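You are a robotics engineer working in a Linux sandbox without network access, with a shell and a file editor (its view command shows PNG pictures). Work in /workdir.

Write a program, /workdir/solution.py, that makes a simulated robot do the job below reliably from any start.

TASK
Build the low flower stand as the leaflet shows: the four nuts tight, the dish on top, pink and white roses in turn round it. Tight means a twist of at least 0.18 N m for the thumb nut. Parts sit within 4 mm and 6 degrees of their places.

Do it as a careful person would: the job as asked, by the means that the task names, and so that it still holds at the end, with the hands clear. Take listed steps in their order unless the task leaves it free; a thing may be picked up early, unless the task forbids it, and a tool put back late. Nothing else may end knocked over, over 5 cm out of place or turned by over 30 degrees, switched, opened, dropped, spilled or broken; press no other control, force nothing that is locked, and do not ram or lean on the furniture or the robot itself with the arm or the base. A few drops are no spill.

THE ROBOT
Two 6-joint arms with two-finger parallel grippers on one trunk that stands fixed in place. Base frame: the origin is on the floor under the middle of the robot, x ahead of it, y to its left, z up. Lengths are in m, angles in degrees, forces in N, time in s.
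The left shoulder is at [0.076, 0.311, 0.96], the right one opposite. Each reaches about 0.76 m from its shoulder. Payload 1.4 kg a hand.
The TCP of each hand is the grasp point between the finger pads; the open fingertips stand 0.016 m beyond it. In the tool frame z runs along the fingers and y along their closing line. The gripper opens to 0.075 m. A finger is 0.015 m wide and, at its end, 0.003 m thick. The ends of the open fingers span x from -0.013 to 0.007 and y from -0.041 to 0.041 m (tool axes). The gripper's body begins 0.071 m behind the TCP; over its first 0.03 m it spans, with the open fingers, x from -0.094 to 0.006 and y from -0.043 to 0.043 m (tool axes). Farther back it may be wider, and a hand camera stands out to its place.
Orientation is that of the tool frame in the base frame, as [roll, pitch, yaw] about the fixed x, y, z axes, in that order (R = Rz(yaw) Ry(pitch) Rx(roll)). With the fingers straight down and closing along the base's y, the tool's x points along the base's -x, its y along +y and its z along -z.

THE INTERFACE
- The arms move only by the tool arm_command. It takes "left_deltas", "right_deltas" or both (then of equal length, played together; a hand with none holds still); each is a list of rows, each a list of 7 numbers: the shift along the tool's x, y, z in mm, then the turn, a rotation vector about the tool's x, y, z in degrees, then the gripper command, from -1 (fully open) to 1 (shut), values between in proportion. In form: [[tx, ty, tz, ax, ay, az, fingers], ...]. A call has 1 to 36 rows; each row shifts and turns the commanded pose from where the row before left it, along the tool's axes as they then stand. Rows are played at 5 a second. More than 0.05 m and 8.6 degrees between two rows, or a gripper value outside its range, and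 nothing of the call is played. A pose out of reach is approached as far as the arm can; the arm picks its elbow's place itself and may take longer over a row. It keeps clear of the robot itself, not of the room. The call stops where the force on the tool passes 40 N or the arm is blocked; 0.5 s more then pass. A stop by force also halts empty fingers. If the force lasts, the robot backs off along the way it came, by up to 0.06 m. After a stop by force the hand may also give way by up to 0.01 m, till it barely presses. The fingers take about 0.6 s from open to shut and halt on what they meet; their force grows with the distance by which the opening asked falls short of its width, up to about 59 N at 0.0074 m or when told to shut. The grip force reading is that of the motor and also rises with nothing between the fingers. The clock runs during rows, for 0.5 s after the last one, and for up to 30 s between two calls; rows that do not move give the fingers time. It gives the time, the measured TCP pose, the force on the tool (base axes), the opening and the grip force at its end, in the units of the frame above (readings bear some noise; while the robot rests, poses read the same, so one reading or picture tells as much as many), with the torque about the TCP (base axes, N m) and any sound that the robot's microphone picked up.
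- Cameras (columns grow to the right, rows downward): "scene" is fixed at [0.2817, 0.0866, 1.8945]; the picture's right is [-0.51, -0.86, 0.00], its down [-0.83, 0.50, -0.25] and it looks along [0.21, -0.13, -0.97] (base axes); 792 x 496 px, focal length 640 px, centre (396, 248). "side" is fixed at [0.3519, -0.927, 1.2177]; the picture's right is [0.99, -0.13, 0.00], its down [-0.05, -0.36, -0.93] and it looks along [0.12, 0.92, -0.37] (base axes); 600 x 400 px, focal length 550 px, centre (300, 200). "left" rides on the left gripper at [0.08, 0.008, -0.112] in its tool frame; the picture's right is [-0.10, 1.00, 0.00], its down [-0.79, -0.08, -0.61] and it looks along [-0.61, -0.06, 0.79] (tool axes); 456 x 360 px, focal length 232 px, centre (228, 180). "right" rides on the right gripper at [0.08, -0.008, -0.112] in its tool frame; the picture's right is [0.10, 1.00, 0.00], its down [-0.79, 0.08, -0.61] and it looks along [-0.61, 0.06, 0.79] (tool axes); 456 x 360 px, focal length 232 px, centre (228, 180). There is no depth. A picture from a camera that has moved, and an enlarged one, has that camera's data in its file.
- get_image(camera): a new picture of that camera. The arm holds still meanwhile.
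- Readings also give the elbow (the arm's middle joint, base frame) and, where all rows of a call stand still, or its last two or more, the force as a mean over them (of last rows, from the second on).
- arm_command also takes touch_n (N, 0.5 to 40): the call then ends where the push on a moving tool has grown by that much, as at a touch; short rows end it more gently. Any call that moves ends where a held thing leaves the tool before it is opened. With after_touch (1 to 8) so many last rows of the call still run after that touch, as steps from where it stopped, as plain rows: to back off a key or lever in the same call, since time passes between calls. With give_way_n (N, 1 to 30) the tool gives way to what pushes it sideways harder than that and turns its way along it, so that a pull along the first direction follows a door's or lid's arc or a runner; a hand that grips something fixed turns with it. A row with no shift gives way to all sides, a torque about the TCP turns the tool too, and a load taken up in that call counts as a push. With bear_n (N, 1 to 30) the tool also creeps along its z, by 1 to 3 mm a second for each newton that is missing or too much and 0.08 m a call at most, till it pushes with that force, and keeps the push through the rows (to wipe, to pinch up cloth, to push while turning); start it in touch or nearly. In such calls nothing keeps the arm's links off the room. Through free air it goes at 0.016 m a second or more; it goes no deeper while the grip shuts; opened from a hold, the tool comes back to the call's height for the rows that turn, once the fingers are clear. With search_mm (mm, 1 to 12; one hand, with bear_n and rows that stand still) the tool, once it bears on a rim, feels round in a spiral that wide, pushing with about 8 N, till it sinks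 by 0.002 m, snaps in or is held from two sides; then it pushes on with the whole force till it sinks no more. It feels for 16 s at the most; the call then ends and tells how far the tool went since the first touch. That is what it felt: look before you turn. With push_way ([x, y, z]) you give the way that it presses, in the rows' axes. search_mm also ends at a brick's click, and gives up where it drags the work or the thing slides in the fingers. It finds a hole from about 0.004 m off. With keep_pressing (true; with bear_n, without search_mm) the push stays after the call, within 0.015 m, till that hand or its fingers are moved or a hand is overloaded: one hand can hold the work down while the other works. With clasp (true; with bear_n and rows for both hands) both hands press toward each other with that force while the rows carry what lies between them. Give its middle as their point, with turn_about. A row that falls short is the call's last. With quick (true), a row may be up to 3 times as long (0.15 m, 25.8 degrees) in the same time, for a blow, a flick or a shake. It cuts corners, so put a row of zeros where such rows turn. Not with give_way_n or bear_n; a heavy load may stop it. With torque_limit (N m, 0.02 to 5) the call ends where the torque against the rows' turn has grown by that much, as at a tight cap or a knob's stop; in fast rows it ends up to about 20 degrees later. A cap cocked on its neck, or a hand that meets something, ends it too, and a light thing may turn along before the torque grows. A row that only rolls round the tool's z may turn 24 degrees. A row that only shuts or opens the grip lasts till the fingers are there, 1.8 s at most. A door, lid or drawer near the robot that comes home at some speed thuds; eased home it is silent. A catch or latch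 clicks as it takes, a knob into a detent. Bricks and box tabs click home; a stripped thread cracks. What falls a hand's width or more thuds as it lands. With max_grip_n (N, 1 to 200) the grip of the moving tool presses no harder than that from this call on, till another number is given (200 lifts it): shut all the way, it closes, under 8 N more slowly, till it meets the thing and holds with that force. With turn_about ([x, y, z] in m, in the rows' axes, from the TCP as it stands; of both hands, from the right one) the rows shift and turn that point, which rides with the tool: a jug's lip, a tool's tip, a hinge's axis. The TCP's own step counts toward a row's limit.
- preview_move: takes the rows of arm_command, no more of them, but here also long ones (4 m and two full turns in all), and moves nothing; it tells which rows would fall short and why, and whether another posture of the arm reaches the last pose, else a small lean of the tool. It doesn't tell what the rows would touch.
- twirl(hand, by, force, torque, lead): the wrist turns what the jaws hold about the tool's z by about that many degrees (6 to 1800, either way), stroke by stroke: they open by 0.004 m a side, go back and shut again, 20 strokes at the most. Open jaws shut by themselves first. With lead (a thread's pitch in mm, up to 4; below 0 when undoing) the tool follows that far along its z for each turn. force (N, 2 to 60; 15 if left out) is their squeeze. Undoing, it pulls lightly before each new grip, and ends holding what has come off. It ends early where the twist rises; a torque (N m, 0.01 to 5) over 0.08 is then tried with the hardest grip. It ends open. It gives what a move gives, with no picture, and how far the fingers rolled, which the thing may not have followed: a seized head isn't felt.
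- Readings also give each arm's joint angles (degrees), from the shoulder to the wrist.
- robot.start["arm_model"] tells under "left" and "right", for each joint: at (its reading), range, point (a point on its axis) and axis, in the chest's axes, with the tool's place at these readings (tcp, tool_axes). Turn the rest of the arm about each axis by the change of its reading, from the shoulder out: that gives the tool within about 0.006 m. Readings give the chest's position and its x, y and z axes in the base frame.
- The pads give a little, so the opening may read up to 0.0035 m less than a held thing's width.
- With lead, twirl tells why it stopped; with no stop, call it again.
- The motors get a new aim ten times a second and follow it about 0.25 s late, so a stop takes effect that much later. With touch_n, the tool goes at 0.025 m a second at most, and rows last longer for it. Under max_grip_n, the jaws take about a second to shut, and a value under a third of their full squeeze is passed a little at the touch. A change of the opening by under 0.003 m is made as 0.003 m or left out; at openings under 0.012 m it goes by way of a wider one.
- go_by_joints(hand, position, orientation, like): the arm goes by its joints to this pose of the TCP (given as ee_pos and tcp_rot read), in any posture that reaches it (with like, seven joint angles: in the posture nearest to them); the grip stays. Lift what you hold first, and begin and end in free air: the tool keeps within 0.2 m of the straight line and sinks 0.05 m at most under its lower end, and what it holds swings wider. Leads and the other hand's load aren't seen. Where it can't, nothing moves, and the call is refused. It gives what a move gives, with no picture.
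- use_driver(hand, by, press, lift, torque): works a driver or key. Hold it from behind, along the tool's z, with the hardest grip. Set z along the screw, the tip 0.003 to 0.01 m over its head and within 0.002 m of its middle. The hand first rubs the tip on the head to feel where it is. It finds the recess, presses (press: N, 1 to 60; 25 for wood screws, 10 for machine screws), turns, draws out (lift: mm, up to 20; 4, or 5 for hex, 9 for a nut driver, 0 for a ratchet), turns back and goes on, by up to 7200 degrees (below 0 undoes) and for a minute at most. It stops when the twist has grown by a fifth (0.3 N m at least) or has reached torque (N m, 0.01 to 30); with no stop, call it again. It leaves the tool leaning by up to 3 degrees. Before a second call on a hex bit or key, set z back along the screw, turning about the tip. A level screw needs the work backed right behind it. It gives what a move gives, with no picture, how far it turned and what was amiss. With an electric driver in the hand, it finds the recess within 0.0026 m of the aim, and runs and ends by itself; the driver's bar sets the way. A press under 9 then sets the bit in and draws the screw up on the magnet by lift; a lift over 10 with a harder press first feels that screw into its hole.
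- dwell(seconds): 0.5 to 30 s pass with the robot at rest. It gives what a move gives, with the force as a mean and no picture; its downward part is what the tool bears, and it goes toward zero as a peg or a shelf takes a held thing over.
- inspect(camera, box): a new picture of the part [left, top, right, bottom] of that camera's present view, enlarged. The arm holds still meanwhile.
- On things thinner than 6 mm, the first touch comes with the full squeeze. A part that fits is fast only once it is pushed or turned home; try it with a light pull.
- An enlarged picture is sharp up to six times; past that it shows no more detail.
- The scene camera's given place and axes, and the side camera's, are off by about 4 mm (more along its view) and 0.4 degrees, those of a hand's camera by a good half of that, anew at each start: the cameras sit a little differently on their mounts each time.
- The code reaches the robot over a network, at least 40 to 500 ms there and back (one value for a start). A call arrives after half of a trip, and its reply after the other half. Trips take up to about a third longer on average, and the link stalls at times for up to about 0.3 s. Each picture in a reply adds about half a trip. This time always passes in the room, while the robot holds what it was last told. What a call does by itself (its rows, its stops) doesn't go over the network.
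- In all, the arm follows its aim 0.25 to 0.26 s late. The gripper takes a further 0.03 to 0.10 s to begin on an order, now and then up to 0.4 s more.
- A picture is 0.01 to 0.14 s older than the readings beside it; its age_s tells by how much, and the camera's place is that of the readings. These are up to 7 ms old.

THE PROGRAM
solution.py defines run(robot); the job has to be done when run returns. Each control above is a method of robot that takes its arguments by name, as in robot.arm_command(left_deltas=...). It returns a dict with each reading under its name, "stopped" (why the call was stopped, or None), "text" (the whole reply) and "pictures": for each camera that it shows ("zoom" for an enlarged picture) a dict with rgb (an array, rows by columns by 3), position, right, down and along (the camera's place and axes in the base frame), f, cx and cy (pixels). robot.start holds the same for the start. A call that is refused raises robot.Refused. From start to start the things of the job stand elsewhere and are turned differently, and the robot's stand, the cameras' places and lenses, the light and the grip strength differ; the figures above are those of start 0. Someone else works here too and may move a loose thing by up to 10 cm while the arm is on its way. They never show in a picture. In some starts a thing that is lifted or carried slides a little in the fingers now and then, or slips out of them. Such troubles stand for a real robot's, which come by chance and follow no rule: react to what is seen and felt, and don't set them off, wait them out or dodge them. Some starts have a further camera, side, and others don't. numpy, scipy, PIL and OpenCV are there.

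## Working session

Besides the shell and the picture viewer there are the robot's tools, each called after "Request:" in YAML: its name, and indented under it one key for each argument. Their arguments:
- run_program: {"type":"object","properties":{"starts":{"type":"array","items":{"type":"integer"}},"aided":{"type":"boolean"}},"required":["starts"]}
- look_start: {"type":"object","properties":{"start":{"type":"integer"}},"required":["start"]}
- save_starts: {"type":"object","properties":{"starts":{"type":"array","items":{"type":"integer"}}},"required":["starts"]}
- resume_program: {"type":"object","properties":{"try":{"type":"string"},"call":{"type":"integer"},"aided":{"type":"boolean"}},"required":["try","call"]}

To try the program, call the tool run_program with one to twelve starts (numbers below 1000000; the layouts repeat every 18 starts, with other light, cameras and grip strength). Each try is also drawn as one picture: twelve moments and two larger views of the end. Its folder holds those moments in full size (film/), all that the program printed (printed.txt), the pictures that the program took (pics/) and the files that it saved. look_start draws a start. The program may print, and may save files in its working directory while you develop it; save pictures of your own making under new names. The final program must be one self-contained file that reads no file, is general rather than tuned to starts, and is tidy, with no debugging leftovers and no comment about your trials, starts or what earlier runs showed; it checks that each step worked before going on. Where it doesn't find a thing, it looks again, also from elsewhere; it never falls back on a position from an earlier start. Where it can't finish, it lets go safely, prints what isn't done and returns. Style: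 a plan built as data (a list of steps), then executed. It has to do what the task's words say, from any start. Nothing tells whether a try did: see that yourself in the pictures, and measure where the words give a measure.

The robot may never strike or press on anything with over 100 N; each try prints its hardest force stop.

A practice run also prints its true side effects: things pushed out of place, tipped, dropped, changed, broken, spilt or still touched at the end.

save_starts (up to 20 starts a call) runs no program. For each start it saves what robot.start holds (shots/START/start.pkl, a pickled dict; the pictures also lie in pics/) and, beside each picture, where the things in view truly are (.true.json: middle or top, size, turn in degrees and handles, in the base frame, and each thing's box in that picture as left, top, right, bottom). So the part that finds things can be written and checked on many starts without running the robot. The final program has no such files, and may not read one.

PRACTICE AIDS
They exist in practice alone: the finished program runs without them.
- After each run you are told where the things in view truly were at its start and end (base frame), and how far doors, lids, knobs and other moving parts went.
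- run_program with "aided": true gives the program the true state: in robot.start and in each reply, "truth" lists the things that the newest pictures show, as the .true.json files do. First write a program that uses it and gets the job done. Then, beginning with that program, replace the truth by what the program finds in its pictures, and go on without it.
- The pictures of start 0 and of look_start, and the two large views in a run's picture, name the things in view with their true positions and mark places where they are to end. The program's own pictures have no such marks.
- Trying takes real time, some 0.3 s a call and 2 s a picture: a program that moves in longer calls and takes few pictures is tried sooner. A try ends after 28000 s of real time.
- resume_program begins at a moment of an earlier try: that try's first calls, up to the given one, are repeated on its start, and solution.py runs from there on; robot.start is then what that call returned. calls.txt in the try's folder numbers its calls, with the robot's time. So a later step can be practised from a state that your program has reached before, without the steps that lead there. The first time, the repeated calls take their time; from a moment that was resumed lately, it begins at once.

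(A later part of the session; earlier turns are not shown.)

Request:
run_program:
  starts: [3]

```text
start 3: the program ran to its end; ended at 5 s after 11 calls; force stops 0; side effects: none; picture: runs/003_start3/film.png
truly, at the start (base frame, m): gilt post middle [0.71, 0.162, 0.84], turned -92.0 degrees; gilt post middle [0.656, 0.164, 0.84], turned -92.0 degrees; gilt post middle [0.602, 0.166, 0.84], turned -92.0 degrees; gilt post middle [0.548, 0.167, 0.84], turned -92.0 degrees; gilt top plate middle [0.642, 0.316, 0.751], turned -74.0 degrees; flower dish middle [0.631, -0.189, 0.792], turned -90.0 degrees; pink silk rose middle [0.508, -0.219, 0.776], turned -107.0 degrees; white silk rose middle [0.451, -0.201, 0.776], turned -107.0 degrees; pink silk rose middle [0.49, -0.276, 0.776], turned -107.0 degrees; white silk rose middle [0.433, -0.258, 0.776], turned -107.0 degrees; pink silk rose middle [0.472, -0.333, 0.776], turned -107.0 degrees; white silk rose middle [0.415, -0.315, 0.776], turned -107.0 degrees; pink silk rose middle [0.454, -0.39, 0.776], turned -107.0 degrees; white silk rose middle [0.397, -0.372, 0.776], turned -107.0 degrees; thumb nut middle [0.405, 0.194, 0.751], turned -52.0 degrees; thumb nut middle [0.353, 0.275, 0.751], turned -93.0 degrees
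truly, at the end (base frame, m): gilt post middle [0.71, 0.162, 0.84], turned -92.0 degrees; gilt post middle [0.656, 0.164, 0.84], turned -92.0 degrees; gilt post middle [0.602, 0.166, 0.84], turned -92.0 degrees; gilt post middle [0.548, 0.167, 0.84], turned -92.0 degrees; gilt top plate middle [0.642, 0.316, 0.751], turned -74.0 degrees; flower dish middle [0.631, -0.189, 0.792], turned -90.0 degrees; pink silk rose middle [0.508, -0.219, 0.776], turned -107.0 degrees; white silk rose middle [0.451, -0.201, 0.776], turned -107.0 degrees; pink silk rose middle [0.49, -0.276, 0.776], turned -107.0 degrees; white silk rose middle [0.433, -0.258, 0.776], turned -107.0 degrees; pink silk rose middle [0.472, -0.333, 0.776], turned -107.0 degrees; white silk rose middle [0.415, -0.315, 0.776], turned -107.0 degrees; pink silk rose middle [0.454, -0.39, 0.776], turned -107.0 degrees; white silk rose middle [0.397, -0.372, 0.776], turned -107.0 degrees; thumb nut middle [0.405, 0.194, 0.751], turned -52.0 degrees; thumb nut middle [0.353, 0.275, 0.751], turned -93.0 degrees
: (496, 792, 3)} ['stopped', 'text', '6.09 times; it has an f, cx and cy of its own', 'pictures'] 6.09 times; it has an f, cx and cy of its own
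base {'position': array([ 0.2575, -0.0075,  1.8715]), 'right': array([ 0.1803, -0.9836,  0.    ]), 'down': array([-0.9613, -0.1762, -0.2119]), 'along': array([ 0.2084,  0.0382, -0.9773]), 'f': 2395.0, 'cx': 310.3, 'cy': 329.2, 'age_s': 0.045, 'rgb': (496, 792, 3)} ['stopped', 'text', '4.51 times; it has an f, cx and cy of its own', 'pictures'] 4.51 times; it has an f, cx and cy of its own
posts {'position': array([ 0.2575, -0.0075,  1.8715]), 'right': array([ 0.1803, -0.9836,  0.    ]), 'down': array([-0.9613, -0.1762, -0.2119]), 'along': array([ 0.2084,  0.0382, -0.9773]), 'f': 1881.8, 'cx': 559.0, 'cy': 524.3, 'age_s': 0.045, 'rgb': (496, 792, 3)} ['stopped', 'text', '3.54 times; it has an f, cx and cy of its own', 'pictures'] 3.54 times; it has an f, cx and cy of its own
plate {'position': array([ 0.2575, -0.0075,  1.8715]), 'right': array([ 0.1803, -0.9836,  0.    ]), 'down': array([-0.9613, -0.1762, -0.2119]), 'along': array([ 0.2084,  0.0382, -0.9773]), 'f': 2773.2, 'cx': 949.4, 'cy': 694.4, 'age_s': 0.031, 'rgb': (496, 792, 3)} ['stopped', 'text', '5.22 times; it has an f, cx and cy of its own', 'pictures'] 5.22 times; it has an f, cx and cy of its own
nuts {'position': array([ 0.2575, -0.0075,  1.8715]), 'right': array([ 0.1803, -0.9836,  0.    ]), 'down': array([-0.9613, -0.1762, -0.2119]), 'along': array([ 0.2084,  0.0382, -0.9773]), 'f': 3293.2, 'cx': 929.2, 'cy': 142.6, 'age_s': 0.041, 'rgb': (496, 792, 3)} ['stopped', 'text', '6.20 times; it has an f, cx and cy of its own', 'pictures'] 6.20 times; it has an f, cx and cy of its own
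dish {'position': array([ 0.2575, -0.0075,  1.8715]), 'right': array([ 0.1803, -0.9836,  0.    ]), 'down': array([-0.9613, -0.1762, -0.2119]), 'along': array([ 0.2084,  0.0382, -0.9773]), 'f': 3099.5, 'cx': -298.4, 'cy': 542.7, 'age_s': 0.017, 'rgb': (496, 792, 3)} ['stopped', 'text', '5.83 times; it has an f, cx and cy of its own', 'pictures'] 5.83 times; it has an f, cx and cy of its own
roses {'position': array([ 0.2575, -0.0075,  1.8715]), 'right': array([ 0.1803, -0.9836,  0.    ]), 'down': array([-0.9613, -0.1762, -0.2119]), 'along': array([ 0.2084,  0.0382, -0.9773]), 'f': 2395.0, 'cx': -298.4, 'cy': 36.1, 'age_s': 0.037, 'rgb': (496, 792, 3)} ['stopped', 'text', '4.51 times; it has an f, cx and cy of its own', 'pictures'] 4.51 times; it has an f, cx and cy of its own
```

```bash
cd /workdir; ls runs/003_start3; cat > mont.py <<'E'
import sys
from PIL import Image
out=sys.argv[1]; cols=int(sys.argv[2]); fs=sys.argv[3:]
ims=[Image.open(f).convert('RGB') for f in fs]
w=max(i.width for i in ims);h=max(i.height for i in ims)
W=Image.new('RGB',(w*cols,h*((len(ims)+cols-1)//cols)))
for k,i in enumerate(ims): W.paste(i,(w*(k%cols),h*(k//cols)))
W.save(out)
E
cd runs/003_start3; python3 ../../mont.py /tmp/m0.png 2 leaf1.png leaf2.png leaf3.png leaf4.png;  python3 ../../mont.py /tmp/m1.png 2 base.png posts.png plate.png nuts.png dish.png roses.png
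```

```text
base.png
calls.txt
dish.png
film
film.png
leaf.png
leaf1.png
leaf2.png
leaf3.png
leaf4.png
nuts.png
pics
plate.png
posts.png
printed.txt
roses.png
solution.py
```

View /tmp/m0.png

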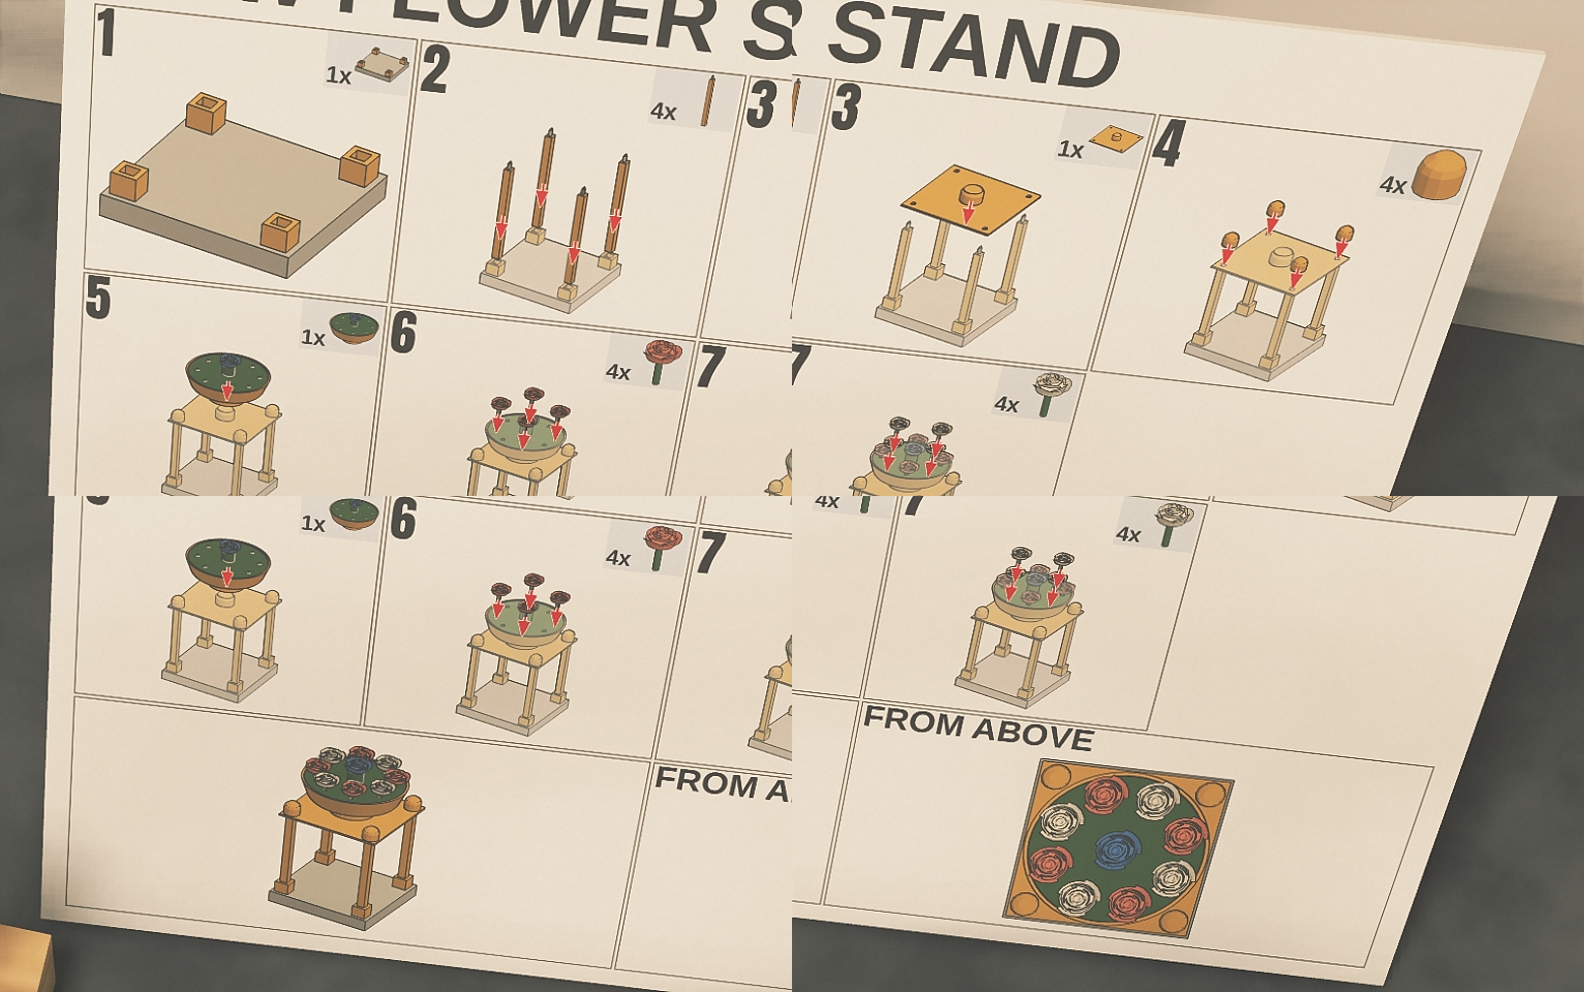

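View /tmp/m1.png

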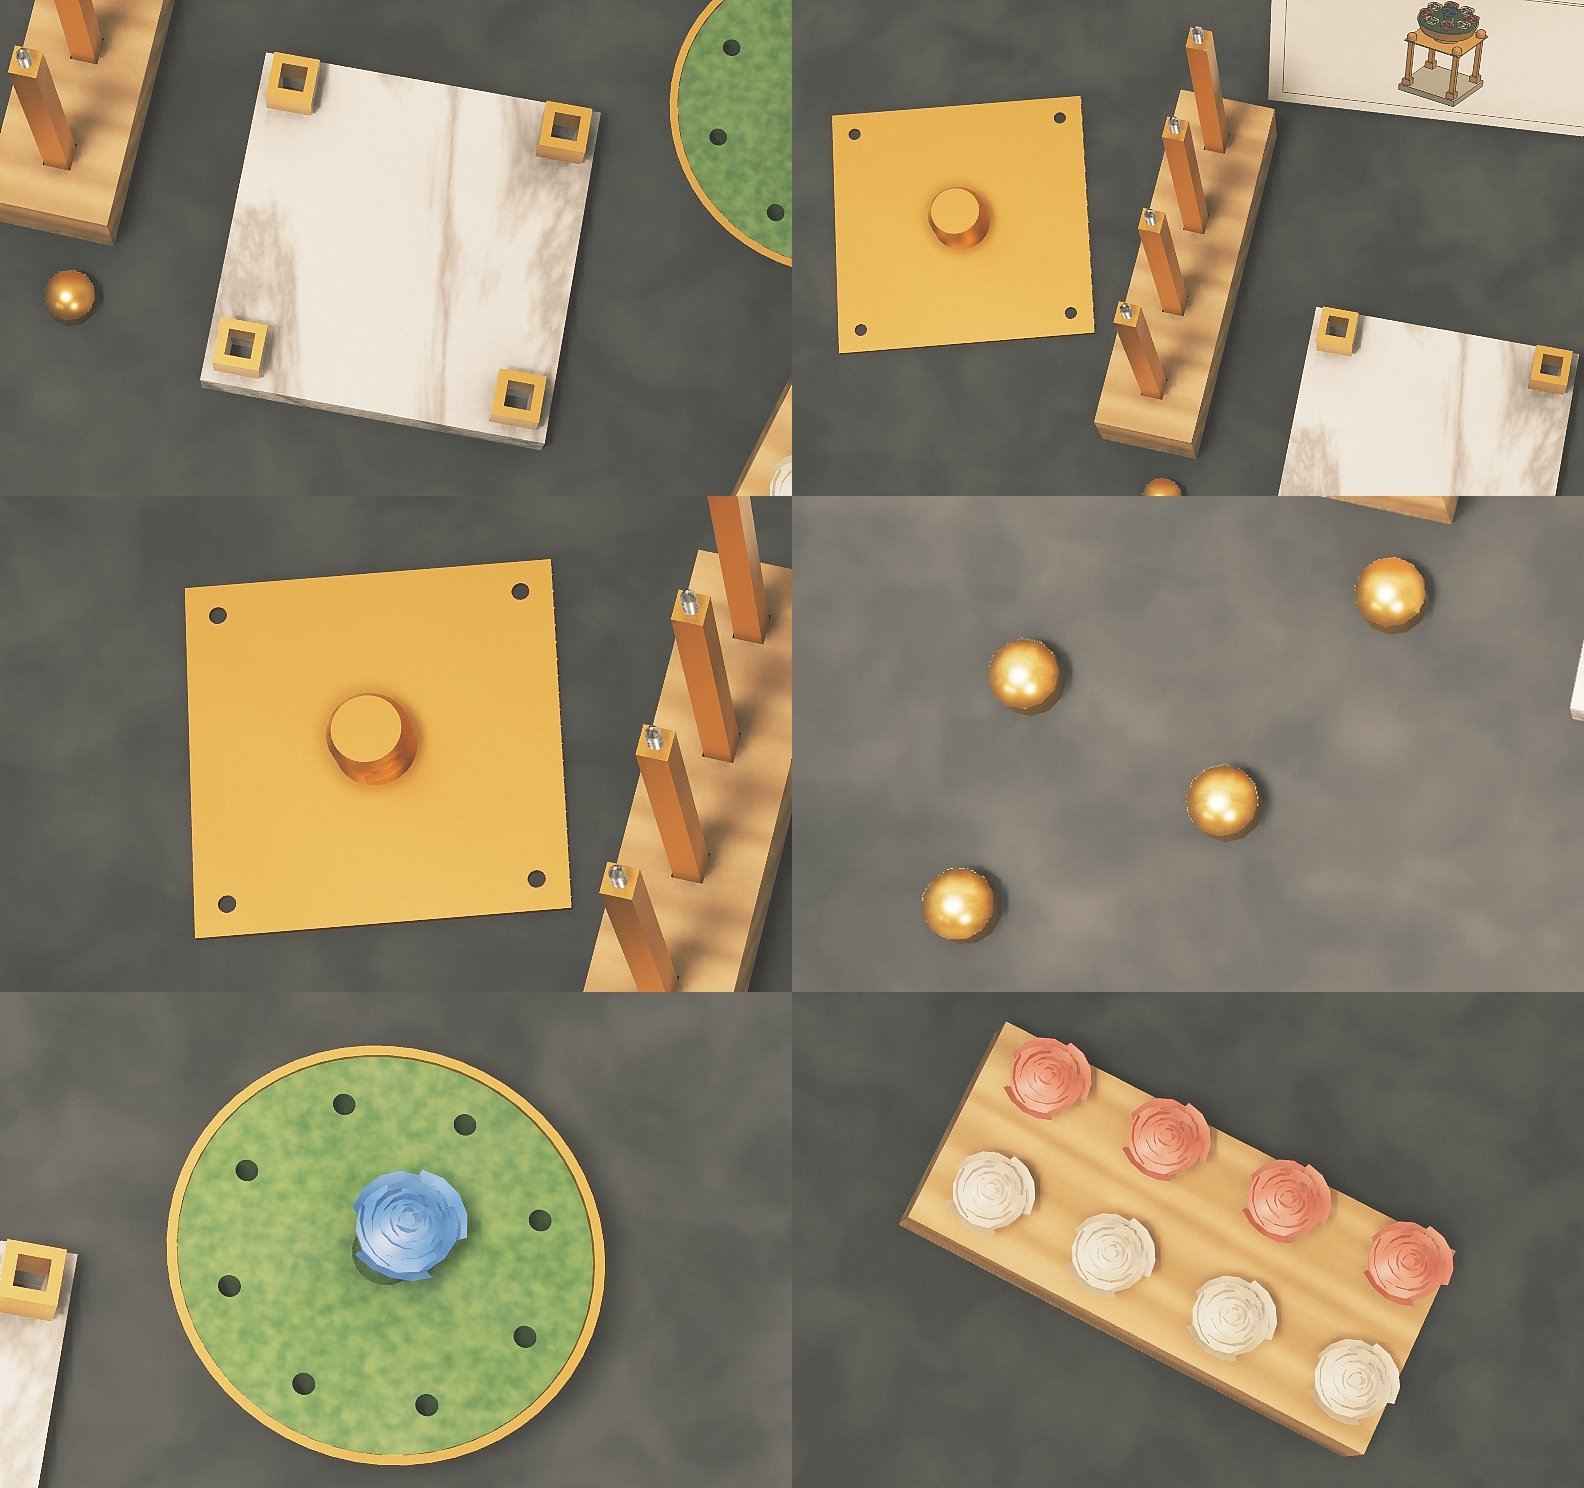

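```bash
cd /workdir; cat > solution.py <<'E'
import time, numpy as np
from PIL import Image
def run(robot):
    def show(tag,r,t0):
        print(tag, 'real %.1f'%(time.time()-t0), {k:v for k,v in r.items() if k.startswith('left') or k in('clock','stopped')}, list(r.get('pictures',{})))
    t=time.time(); r=robot.arm_command(left_deltas=[[0,0,0,0,0,0,-1]]); show('zero',r,t); print(r['text']); print(list(r))
    for i in range(2):
        t=time.time(); r=robot.arm_command(left_deltas=[[0,0,0,0,0,0,-1]]); show('zero',r,t)
    t=time.time(); r=robot.arm_command(left_deltas=[[-10,0,-10,0,0,0,-1]]*8); show('fw',r,t)
    for i in range(3):
        t=time.time(); r=robot.arm_command(left_deltas=[[0,0,0,0,0,0,-1]]); show('zero',r,t)
    t=time.time(); r=robot.dwell(seconds=1); show('dwell',r,t)
    t=time.time(); r=robot.preview_move(left_deltas=[[-400,0,0,0,0,0,-1]]); print(r['text'],list(r))
    def z(cam,box,name):
        t=time.time()
        r=robot.inspect(camera=cam,box=box)
        p=r['pictures']['zoom']
        print(name,time.time()-t, p['f'])
        Image.fromarray(p['rgb']).save(name+'.png')
    z('side',[380,235,500,325],'dish')
    z('side',[225,260,365,380],'roses')
    z('side',[300,120,420,210],'posts')
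    z('side',[280,205,400,275],'base')
    z('side',[235,165,335,230],'nuts')
    z('side',[300,125,400,190],'posts2')
    t=time.time(); r=robot.get_image(camera='left'); print(r['text'],list(r),time.time()-t)
E
```

```text
(no output)
```

Request:
run_program:
  starts: [0]

```text
start 0: the program ran to its end; ended at 13 s after 16 calls; force stops 0; side effects: none; picture: runs/004_start0/film.png
truly, at the start (base frame, m): gilt post middle [0.706, 0.147, 0.84], turned -105.0 degrees; gilt post middle [0.654, 0.161, 0.84], turned -105.0 degrees; gilt post middle [0.601, 0.175, 0.84], turned -105.0 degrees; gilt post middle [0.549, 0.188, 0.84], turned -105.0 degrees; gilt top plate middle [0.651, 0.359, 0.751], turned -97.0 degrees; flower dish middle [0.657, -0.215, 0.792], turned -105.0 degrees; pink silk rose middle [0.425, -0.165, 0.776], turned -79.0 degrees; white silk rose middle [0.367, -0.176, 0.776], turned -79.0 degrees; pink silk rose middle [0.437, -0.223, 0.776], turned -79.0 degrees; white silk rose middle [0.378, -0.235, 0.776], turned -79.0 degrees; pink silk rose middle [0.449, -0.282, 0.776], turned -79.0 degrees; white silk rose middle [0.39, -0.294, 0.776], turned -79.0 degrees; pink silk rose middle [0.461, -0.341, 0.776], turned -79.0 degrees; white silk rose middle [0.402, -0.353, 0.776], turned -79.0 degrees; thumb nut middle [0.398, 0.273, 0.751], turned -77.0 degrees; thumb nut middle [0.508, 0.386, 0.751], turned -116.0 degrees
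truly, at the end (base frame, m): gilt post middle [0.706, 0.147, 0.84], turned -105.0 degrees; gilt post middle [0.654, 0.161, 0.84], turned -105.0 degrees; gilt post middle [0.601, 0.175, 0.84], turned -105.0 degrees; gilt post middle [0.549, 0.188, 0.84], turned -105.0 degrees; gilt top plate middle [0.651, 0.359, 0.751], turned -97.0 degrees; flower dish middle [0.657, -0.215, 0.792], turned -105.0 degrees; pink silk rose middle [0.425, -0.165, 0.776], turned -79.0 degrees; white silk rose middle [0.367, -0.176, 0.776], turned -79.0 degrees; pink silk rose middle [0.437, -0.223, 0.776], turned -79.0 degrees; white silk rose middle [0.378, -0.235, 0.776], turned -79.0 degrees; pink silk rose middle [0.449, -0.282, 0.776], turned -79.0 degrees; white silk rose middle [0.39, -0.294, 0.776], turned -79.0 degrees; pink silk rose middle [0.461, -0.341, 0.776], turned -79.0 degrees; white silk rose middle [0.402, -0.353, 0.776], turned -79.0 degrees; thumb nut middle [0.398, 0.273, 0.751], turned -77.0 degrees; thumb nut middle [0.508, 0.386, 0.751], turned -116.0 degrees
proached as far as the arm can': 'row 6 (row 6: joint 4 at its end (1 is at the shoulder); short by 0.009 m and 0.0 degrees)', "left joints allow a turn about the tool's z of": [90.0, -150.0]} []
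zero real 0.5 {'stopped': None, 'clock': 5.7, 'left_ee_pos': [0.31, 0.4704, 1.0255], 'left_tcp_rot': [179.2, 0.1, -179.8], 'left_contact_force': [-2.0, 0.2, -1.6], 'left_mean force': [-1.6, -0.45, -1.34], 'left_ft_torque': [0.03, -0.01, 0.0], 'left_opening': 0.075, 'left_gripper_force': 0.1, 'left_joint angles': [-29.8, 15.6, 0.0, 76.4, 87.5, 90.6, -29.6], 'left_elbow': [0.1388, 0.345, 1.2139], "left joints allow a turn about the tool's z of": [90.0, -150.0]} []
zero real 0.6 {'stopped': None, 'clock': 6.7, 'left_ee_pos': [0.3101, 0.4704, 1.0255], 'left_tcp_rot': [179.2, 0.1, -179.8], 'left_contact_force': [-1.3, -0.8, -0.8], 'left_mean force': [-1.9, -0.34, -0.98], 'left_ft_torque': [0.02, -0.01, -0.01], 'left_opening': 0.075, 'left_gripper_force': 0.1, 'left_joint angles': [-29.8, 15.6, 0.0, 76.3, 87.5, 90.6, -29.6], 'left_elbow': [0.1388, 0.345, 1.2139], "left joints allow a turn about the tool's z of": [90.0, -150.0]} []
zero real 0.4 {'stopped': None, 'clock': 7.6, 'left_ee_pos': [0.3101, 0.4704, 1.0256], 'left_tcp_rot': [179.2, 0.1, -179.8], 'left_contact_force': [-0.9, -0.4, -0.8], 'left_mean force': [-1.81, -0.69, -1.46], 'left_ft_torque': [0.0, 0.03, -0.02], 'left_opening': 0.075, 'left_gripper_force': 0.0, 'left_joint angles': [-29.8, 15.6, 0.0, 76.3, 87.5, 90.6, -29.6], 'left_elbow': [0.1388, 0.345, 1.2139], "left joints allow a turn about the tool's z of": [90.0, -150.0]} []
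dwell real 0.6 {'stopped': None, 'clock': 9.4, 'left_ee_pos': [0.3102, 0.4703, 1.0256], 'left_tcp_rot': [179.2, 0.1, -179.8], 'left_contact_force': [-2.0, -0.3, -1.7], 'left_mean force': [-1.72, -0.58, -1.04], 'left_ft_torque': [-0.01, -0.03, -0.02], 'left_opening': 0.075, 'left_gripper_force': 0.0, 'left_joint angles': [-29.8, 15.6, 0.0, 76.3, 87.5, 90.6, -29.6], 'left_elbow': [0.1388, 0.345, 1.2139]} []
left hand would fall short: row 1 (row 1: joint 4 at its end (1 is at the shoulder); short by 0.39 m and 0.0 degrees; no clear posture reaches the last pose from here) ['stopped', 'text', 'left hand would fall short', 'pictures']
dish 0.5184273719787598 2442.2
roses 0.532759428024292 1831.7
posts 0.5678870677947998 2442.2
base 0.5129568576812744 2747.5
nuts 0.4992961883544922 3297.0
posts2 0.5784268379211426 3297.0
taken ['stopped', 'text', 'taken', 'pictures'] 0.4678065776824951
```

```bash
cd /workdir/runs/004_start0; head -c 3500 printed.txt; cat calls.txt | head -5; python3 ../../mont.py /tmp/m1.png 3 dish.png roses.png posts.png base.png nuts.png posts2.png
```

```text
zero real 0.4 {'stopped': None, 'clock': 0.9, 'left_ee_pos': [0.2567, 0.4701, 0.9732], 'left_tcp_rot': [179.3, -0.2, -179.7], 'left_contact_force': [0.4, 0.6, 0.0], 'left_mean force': [-0.07, -0.07, 0.12], 'left_ft_torque': [-0.03, 0.01, -0.03], 'left_opening': 0.075, 'left_gripper_force': 0.0, 'left_joint angles': [-34.9, 4.7, 0.0, 101.3, 73.7, 90.7, -34.6], 'left_elbow': [0.0938, 0.324, 1.2229], "left joints allow a turn about the tool's z of": [80.0, -160.0]} []
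clock: 0.9
left_ee_pos: [0.2567, 0.4701, 0.9732]
left_tcp_rot: [179.3, -0.2, -179.7]
left_contact_force: [0.4, 0.6, 0.0]
left_mean force: [-0.07, -0.07, 0.12]
left_ft_torque: [-0.03, 0.01, -0.03]
left_opening: 0.075
left_gripper_force: 0.0
left_joint angles: [-34.9, 4.7, 0.0, 101.3, 73.7, 90.7, -34.6]
left_elbow: [0.0938, 0.324, 1.2229]
right_ee_pos: [0.2707, -0.4577, 0.9722]
right_tcp_rot: [-179.2, 0.1, 179.7]
right_contact_force: [0.8, 0.1, -0.2]
right_mean force: [-0.11, -0.12, 0.21]
right_ft_torque: [0.01, 0.01, -0.01]
right_opening: 0.075
right_gripper_force: 0.1
right_joint angles: [-31.5, 5.6, 0.0, 100.5, 73.5, 90.6, -31.1]
right_elbow: [0.0991, -0.3239, 1.223]
left joints allow a turn about the tool's z of: [80.0, -160.0]
chest position: [-0.0001, 0.0, 0.9599]
chest axes: [[1.0, 0.0, 0.0], [0.0, 1.0, 0.0], [0.0, 0.0, 1.0]]
['stopped', 'text', 'clock', 'left_ee_pos', 'left_tcp_rot', 'left_contact_force', 'left_mean force', 'left_ft_torque', 'left_opening', 'left_gripper_force', 'left_joint angles', 'left_elbow', 'right_ee_pos', 'right_tcp_rot', 'right_contact_force', 'right_mean force', 'right_ft_torque', 'right_opening', 'right_gripper_force', 'right_joint angles', 'right_elbow', "left joints allow a turn about the tool's z of", 'chest position', 'chest axes', 'pictures']
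zero real 0.4 {'stopped': None, 'clock': 1.8, 'left_ee_pos': [0.2567, 0.4701, 0.9732], 'left_tcp_rot': [179.3, -0.2, -179.7], 'left_contact_force': [-0.8, 0.2, 0.5], 'left_mean force': [-0.03, -0.36, 0.0], 'left_ft_torque': [0.0, -0.04, 0.01], 'left_opening': 0.075, 'left_gripper_force': 0.0, 'left_joint angles': [-34.9, 4.7, 0.0, 101.3, 73.7, 90.7, -34.6], 'left_elbow': [0.0938, 0.324, 1.2229], "left joints allow a turn about the tool's z of": [80.0, -160.0]} []
zero real 0.4 {'stopped': None, 'clock': 2.8, 'left_ee_pos': [0.2567, 0.4701, 0.9732], 'left_tcp_rot': [179.3, -0.2, -179.7], 'left_contact_force': [-0.4, 0.0, 0.2], 'left_mean force': [0.28, 0.17, 0.15], 'left_ft_torque': [0.02, -0.01, 0.0], 'left_opening': 0.075, 'left_gripper_force': 0.1, 'left_joint angles': [-34.9, 4.7, 0.0, 101.3, 73.7, 90.7, -34.6], 'left_elbow': [0.0938, 0.324, 1.2229], "left joints allow a turn about the tool's z of": [80.0, -160.0]} []
fw real 0.8 {'stopped': None, 'clock': 4.8, 'left_ee_pos': [0.3099, 0.4703, 1.0255], 'left_tcp_rot': [179.2, 0.1, -179.8], 'left_contact_force': [-1.8, -0.2, -1.1], 'left_ft_torque': [0.02, -0.02, -0.01], 'left_opening': 0.075, 'left_gripper_force': 0.2, 'left_joint angles': [-29.8, 15.6, 0.0, 76.4, 87.5, 90.6, -29.6], 'left_elbow': [0.1388, 0.345, 1.2139], 'left hand out of reach, approached as far as the arm can': 'row 6 (row 6: joint 4 at its end (1 is at the shoulder); short by 0.009 m and 0.0 degrees)', "left joints allow a turn about the tool's z of": [90.0, -150.0]} []
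zero real 0.5 {'stopped': None, 'clock': 5.7, 'left_ee_pos': [0.31, 0.4704, 1.0255], 'left_tcp_rot': [179.2, 0.1, -179.8], 'left_contact_force': [-2.0, 0.2, -1.6], 'left_mean force': [-1.6, -0.45, -1.34], 'left_1 0.9 s arm_command
2 1.8 s arm_command
3 2.8 s arm_command
4 4.8 s arm_command
5 5.7 s arm_command
```

View /tmp/m1.png

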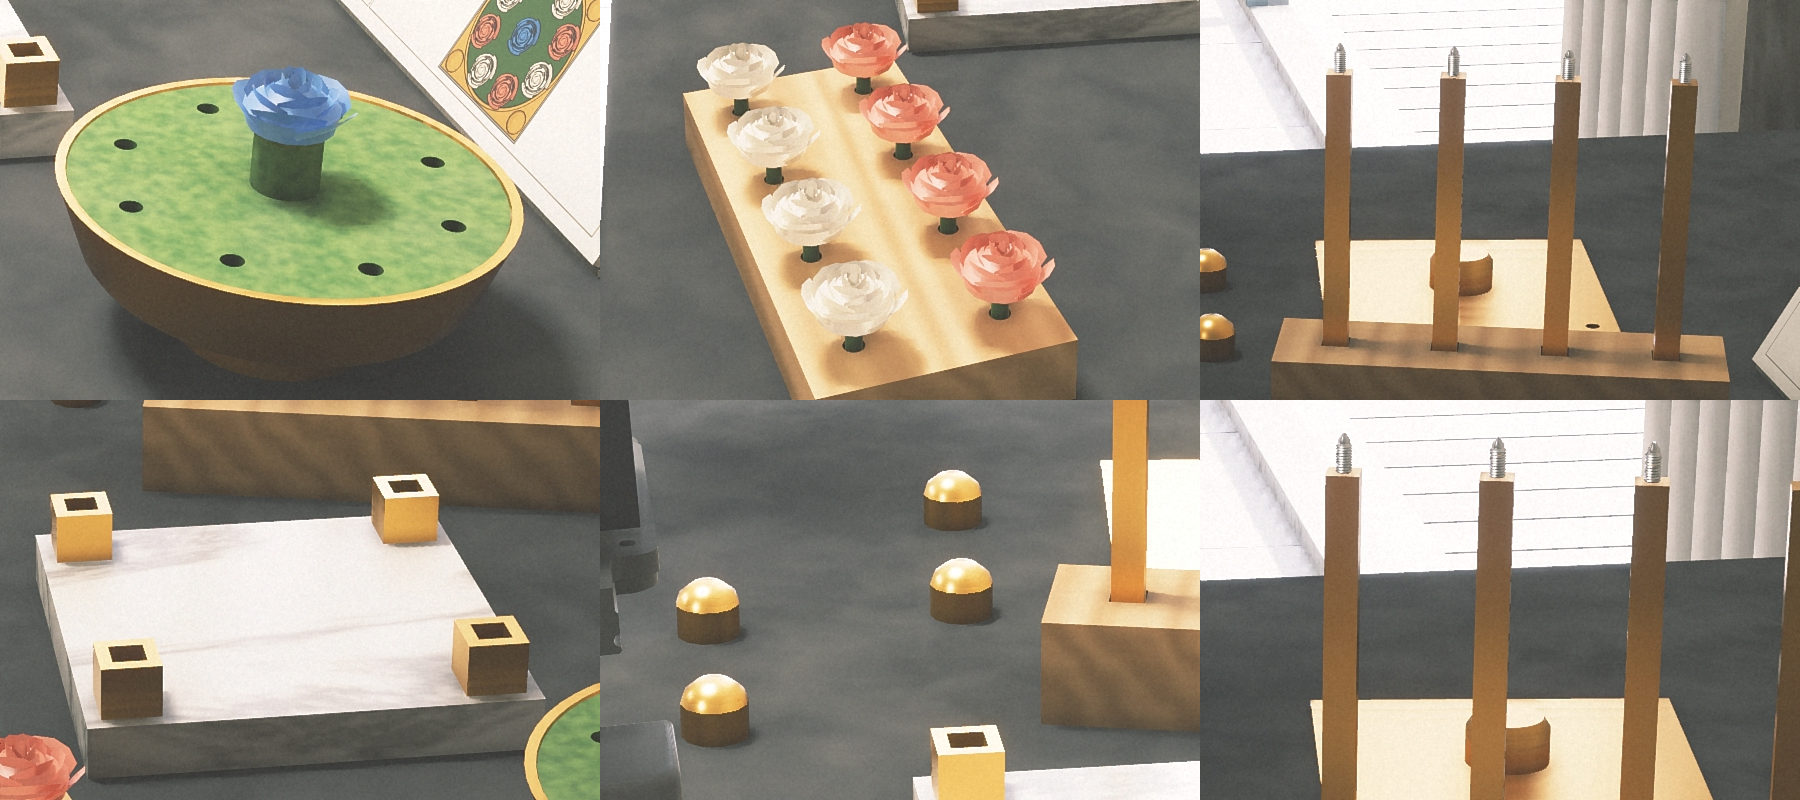

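View /workdir/runs/004_start0/film.png

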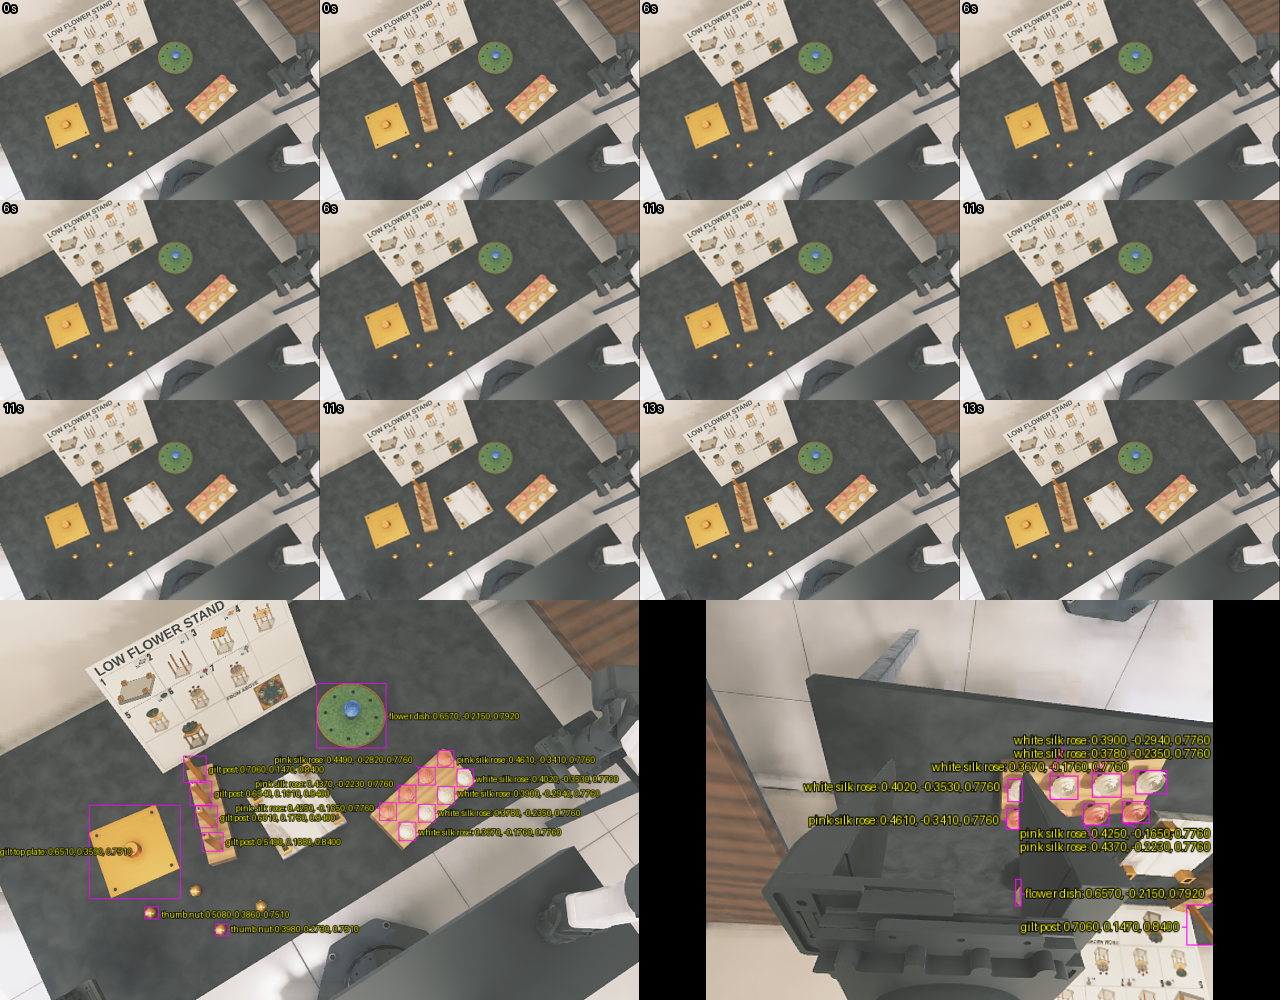

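```bash
mkdir -p /workdir/dev; cd /workdir/dev; cat > kin.py <<'E'
import numpy as np, cv2
from scipy.spatial.transform import Rotation
def rot(v): return cv2.Rodrigues(np.asarray(v,float))[0]
def rotvec(R): return Rotation.from_matrix(R).as_rotvec()
def pose(R,p):
    T=np.eye(4);T[:3,:3]=R;T[:3,3]=p;return T
def inv(T): return pose(T[:3,:3].T,-T[:3,:3].T@T[:3,3])
J=[0,1,3,4,5,6]
class Chain:
    def __init__(s,start,side):
        m=start['arm_model'][side]; c=np.array(start['chest position'])
        s.q0=np.radians(np.array(m['at'])[J]); s.lim=np.radians(np.array(m['range'])[J])
        s.pt=np.array(m['point'])[J]+c; a=np.array(m['axis'])[J]; s.ax=a/np.linalg.norm(a,axis=1)[:,None]
        U,_,V=np.linalg.svd(np.array(m['tool_axes']).T)
        s.T0=pose(U@V,np.array(m['tcp'])+c)
    def fk(s,q,full=False):
        T=np.eye(4);P=[];A=[]
        for i in range(6):
            P.append(T[:3,:3]@s.pt[i]+T[:3,3]);A.append(T[:3,:3]@s.ax[i])
            R=rot(s.ax[i]*(q[i]-s.q0[i])); T=T@pose(R,s.pt[i]-R@s.pt[i])
        T=T@s.T0
        if not full: return T
        P=np.array(P);A=np.array(A)
        return T,np.vstack([np.cross(A,T[:3,3]-P).T,A.T]),P,A
    def ik(s,T,q=None,clip=True):
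        q=(s.q0 if q is None else q).copy()
        for k in range(60):
            C,Jm,_,_=s.fk(q,True)
            e=np.r_[T[:3,3]-C[:3,3],0.2*rotvec(T[:3,:3]@C[:3,:3].T)]
            if np.linalg.norm(e)<1e-6: break
            Jm=Jm*np.array([1,1,1,.2,.2,.2])[:,None]
            d=np.linalg.solve(Jm.T@Jm+1e-5*np.eye(6),Jm.T@e)
            q=q+d*min(1,0.3/np.abs(d).max())
            if clip: q=np.clip(q,s.lim[:,0],s.lim[:,1])
        return q,np.linalg.norm(e)
def tool(az,tilt):
    az,tilt=np.radians([az,tilt])
    return rot([0,0,az])@rot([0,-tilt,0])@np.diag([-1.,1,-1])
E
cat > /tmp/a.py <<'E'
import sys; sys.path.insert(0,'/workdir/dev')
from kin import *
import pickle,json
np.set_printoptions(precision=4,suppress=True,linewidth=200)
for i in (0,1,2,5):
  s=pickle.load(open(f'/workdir/shots/{i}/start.pkl','rb'))
  for side in('left','right'):
    c=Chain(s,side)
    T,_,P,A=c.fk(np.radians([0,0,90,0,90,0]),True)
    print(i,side,T[:3,3],np.degrees(rotvec(T[:3,:3]@tool(0,90).T)))
    if i==0: print(P,A)
s=pickle.load(open(f'/workdir/shots/0/start.pkl','rb'));c=Chain(s,'left')
for name,p in [('nut far',(0.61,0.065,0.94)),('nut near',(0.475,0.065,0.94)),('nut farR',(0.61,-0.065,0.94)),('rose',(0.59,0.0,1.02)),('centre',(0.54,0,0.95)),('dish',(0.54,0,1.01)),('post',(0.71,0.16,0.9)),('plate',(0.65,0.36,0.755)),('nutT',(0.4,0.27,0.75))]:
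    rad=np.degrees(np.arctan2(p[1]-0.3,p[0]-0.06))
    print(name,p,'radial az %.0f'%rad)
    for tilt in (0,15,30,40,50,60,75,90):
        ok=[]
        for da in range(-120,121,10):
            T=pose(tool(rad+da,tilt),p)
            q0=np.radians([rad,30,90,40,90,0])
            q,e=c.ik(T,q0)
            if e<1e-4 and q[2]<np.radians(158): ok.append(da)
        print('   tilt',tilt,(ok[0],ok[-1],len(ok)) if ok else None,end=';')
    print()
# base centres
import cv2
for i in range(18):
    t=json.load(open(f'/workdir/shots/{i}/pics/000_scene.true.json'))['things']
    print(i,[(x['name'][:9],x['centre'][:2],x['yaw']) for x in t if 'plate' in x['name'] or 'dish' in x['name']],[ (x['centre'][:2],x['yaw']) for x in t if 'post' in x['name']][::3],t[0]['foot_top_z'])
E
python3 /tmp/a.py
```

```text
0 left [0.5653 0.3001 1.2399] [-0.0012 -0.0009  0.0051]
[[0.0599 0.3    0.919 ]
 [0.0799 0.3    0.9599]
 [0.0799 0.3    1.2239]
 [0.3249 0.3    1.284 ]
 [0.3989 0.3    1.3235]
 [0.4342 0.3    1.2839]] [[ 0.      0.     -1.    ]
 [-0.0001  1.      0.    ]
 [-0.0001  1.      0.    ]
 [-0.0001  1.      0.    ]
 [-0.     -0.      1.    ]
 [-1.     -0.0001  0.    ]]
0 right [ 0.5652 -0.3     1.24  ] [-0.002   0.005   0.0007]
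[[ 0.0599 -0.3     0.919 ]
 [ 0.0799 -0.2999  0.9599]
 [ 0.0799 -0.3     1.2239]
 [ 0.3249 -0.3     1.2839]
 [ 0.3989 -0.3     1.3234]
 [ 0.4342 -0.3     1.284 ]] [[ 0.      0.      1.    ]
 [ 0.      1.      0.    ]
 [ 0.      1.      0.    ]
 [ 0.      1.      0.    ]
 [-0.      0.     -1.    ]
 [ 1.      0.     -0.0001]]
1 left [0.5653 0.2999 1.2399] [0.0034 0.0048 0.0036]
1 right [ 0.5652 -0.3     1.2398] [ 0.0055  0.0104 -0.0007]
2 left [0.5654 0.3    1.2399] [0.0008 0.0023 0.0047]
2 right [ 0.5654 -0.2999  1.24  ] [ 0.0016 -0.0015  0.0083]
5 left [0.5654 0.3001 1.24  ] [-0.0026 -0.0018  0.0042]
5 right [ 0.5654 -0.2999  1.24  ] [-0.0029  0.0054 -0.0025]
nut far (0.61, 0.065, 0.94) radial az -23
   tilt 0 None;   tilt 15 None;   tilt 30 None;   tilt 40 (-30, 30, 7);   tilt 50 (-50, 50, 11);   tilt 60 (-50, 50, 11);   tilt 75 (-60, 60, 13);   tilt 90 (-70, 70, 15);
nut near (0.475, 0.065, 0.94) radial az -30
   tilt 0 (-120, 120, 4);   tilt 15 (-70, 70, 15);   tilt 30 (-80, 80, 17);   tilt 40 (-80, 80, 17);   tilt 50 (-80, 80, 17);   tilt 60 (-80, 80, 17);   tilt 75 (-70, 70, 15);   tilt 90 (-60, 60, 13);
nut farR (0.61, -0.065, 0.94) radial az -34
   tilt 0 None;   tilt 15 None;   tilt 30 None;   tilt 40 None;   tilt 50 (-10, 10, 3);   tilt 60 (-30, 30, 7);   tilt 75 (-50, 50, 11);   tilt 90 (-60, 60, 13);
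rose (0.59, 0.0, 1.02) radial az -30
   tilt 0 None;   tilt 15 None;   tilt 30 None;   tilt 40 None;   tilt 50 (-20, 20, 5);   tilt 60 (-40, 40, 9);   tilt 75 (-60, 60, 13);   tilt 90 (-70, 70, 15);
centre (0.54, 0, 0.95) radial az -32
   tilt 0 None;   tilt 15 None;   tilt 30 (-10, 10, 3);   tilt 40 (-40, 40, 9);   tilt 50 (-60, 60, 13);   tilt 60 (-60, 60, 13);   tilt 75 (-70, 70, 15);   tilt 90 (-70, 70, 15);
dish (0.54, 0, 1.01) radial az -32
   tilt 0 None;   tilt 15 None;   tilt 30 None;   tilt 40 (-30, 30, 7);   tilt 50 (-50, 50, 11);   tilt 60 (-50, 50, 11);   tilt 75 (-60, 60, 13);   tilt 90 (-70, 70, 15);
post (0.71, 0.16, 0.9) radial az -12
   tilt 0 None;   tilt 15 None;   tilt 30 None;   tilt 40 None;   tilt 50 (-20, 20, 5);   tilt 60 (-40, 40, 9);   tilt 75 (-50, 50, 11);   tilt 90 (-60, 60, 13);
plate (0.65, 0.36, 0.755) radial az 6
   tilt 0 None;   tilt 15 None;   tilt 30 (-40, 40, 9);   tilt 40 (-50, 50, 11);   tilt 50 (-60, 60, 13);   tilt 60 (-60, 60, 13);   tilt 75 (-60, 60, 13);   tilt 90 (-70, 70, 15);
nutT (0.4, 0.27, 0.75) radial az -5
   tilt 0 (-120, 120, 25);   tilt 15 (-110, 110, 23);   tilt 30 (-100, 100, 21);   tilt 40 (-100, 100, 21);   tilt 50 (-90, 90, 19);   tilt 60 (-80, 80, 12);   tilt 75 (-70, 70, 8);   tilt 90 None;
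0 [('gilt top ', [0.651, 0.359], -97.0), ('flower di', [0.657, -0.215], -105.0)] [([0.706, 0.147], -105.0), ([0.549, 0.188], -105.0)] [0.748, 0.932]
1 [('gilt top ', [0.664, 0.331], -104.0), ('flower di', [0.637, -0.203], -97.0)] [([0.608, 0.16], -85.0), ([0.447, 0.146], -85.0)] [0.748, 0.932]
2 [('gilt top ', [0.719, 0.33], -77.0), ('flower di', [0.646, -0.225], -105.0)] [([0.644, 0.158], -98.0), ([0.484, 0.18], -98.0)] [0.748, 0.932]
3 [('gilt top ', [0.642, 0.316], -74.0), ('flower di', [0.631, -0.189], -90.0)] [([0.71, 0.162], -92.0), ([0.548, 0.167], -92.0)] [0.748, 0.932]
4 [('gilt top ', [0.669, 0.364], -94.0), ('flower di', [0.642, -0.183], -94.0)] [([0.639, 0.169], -80.0), ([0.48, 0.141], -80.0)] [0.748, 0.932]
5 [('gilt top ', [0.694, 0.347], -77.0), ('flower di', [0.711, -0.245], -102.0)] [([0.689, 0.189], -90.0), ([0.527, 0.187], -90.0)] [0.748, 0.932]
6 [('gilt top ', [0.709, 0.259], -86.0), ('flower di', [0.662, -0.231], -94.0)] [([0.545, 0.179], -82.0), ([0.384, 0.157], -82.0)] [0.748, 0.932]
7 [('gilt top ', [0.642, 0.337], -102.0), ('flower di', [0.647, -0.213], -88.0)] [([0.68, 0.14], -101.0), ([0.521, 0.17], -101.0)] [0.748, 0.932]
8 [('gilt top ', [0.649, 0.316], -89.0), ('flower di', [0.635, -0.187], -93.0)] [([0.62, 0.134], -98.0), ([0.46, 0.156], -98.0)] [0.748, 0.932]
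9 [('gilt top ', [0.669, 0.277], -93.0), ('flower di', [0.638, -0.238], -74.0)] [([0.615, 0.141], -88.0), ([0.453, 0.134], -88.0)] [0.748, 0.932]
10 [('gilt top ', [0.693, 0.354], -90.0), ('flower di', [0.636, -0.25], -92.0)] [([0.599, 0.153], -91.0), ([0.437, 0.157], -91.0)] [0.748, 0.932]
11 [('gilt top ', [0.687, 0.334], -106.0), ('flower di', [0.638, -0.204], -96.0)] [([0.554, 0.175], -76.0), ([0.396, 0.136], -76.0)] [0.748, 0.932]
12 [('gilt top ', [0.64, 0.335], -95.0), ('flower di', [0.634, -0.228], -86.0)] [([0.633, 0.186], -91.0), ([0.471, 0.189], -91.0)] [0.748, 0.932]
13 [('gilt top ', [0.639, 0.336], -89.0), ('flower di', [0.624, -0.233], -101.0)] [([0.636, 0.161], -99.0), ([0.476, 0.188], -99.0)] [0.748, 0.932]
14 [('gilt top ', [0.436, 0.355], -56.0), ('flower di', [0.727, -0.112], -20.0)] [([0.527, 0.225], -49.0), ([0.405, 0.118], -49.0)] [0.748, 0.932]
15 [('gilt top ', [0.64, 0.329], -79.0), ('flower di', [0.647, -0.246], -93.0)] [([0.571, 0.155], -86.0), ([0.41, 0.143], -86.0)] [0.748, 0.932]
16 [('gilt top ', [0.648, 0.366], -102.0), ('flower di', [0.65, -0.13], -89.0)] [([0.701, 0.221], -85.0), ([0.54, 0.206], -85.0)] [0.748, 0.932]
17 [('gilt top ', [0.677, 0.325], -101.0), ('flower di', [0.637, -0.209], -84.0)] [([0.564, 0.162], -96.0), ([0.403, 0.178], -96.0)] [0.748, 0.932]
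```

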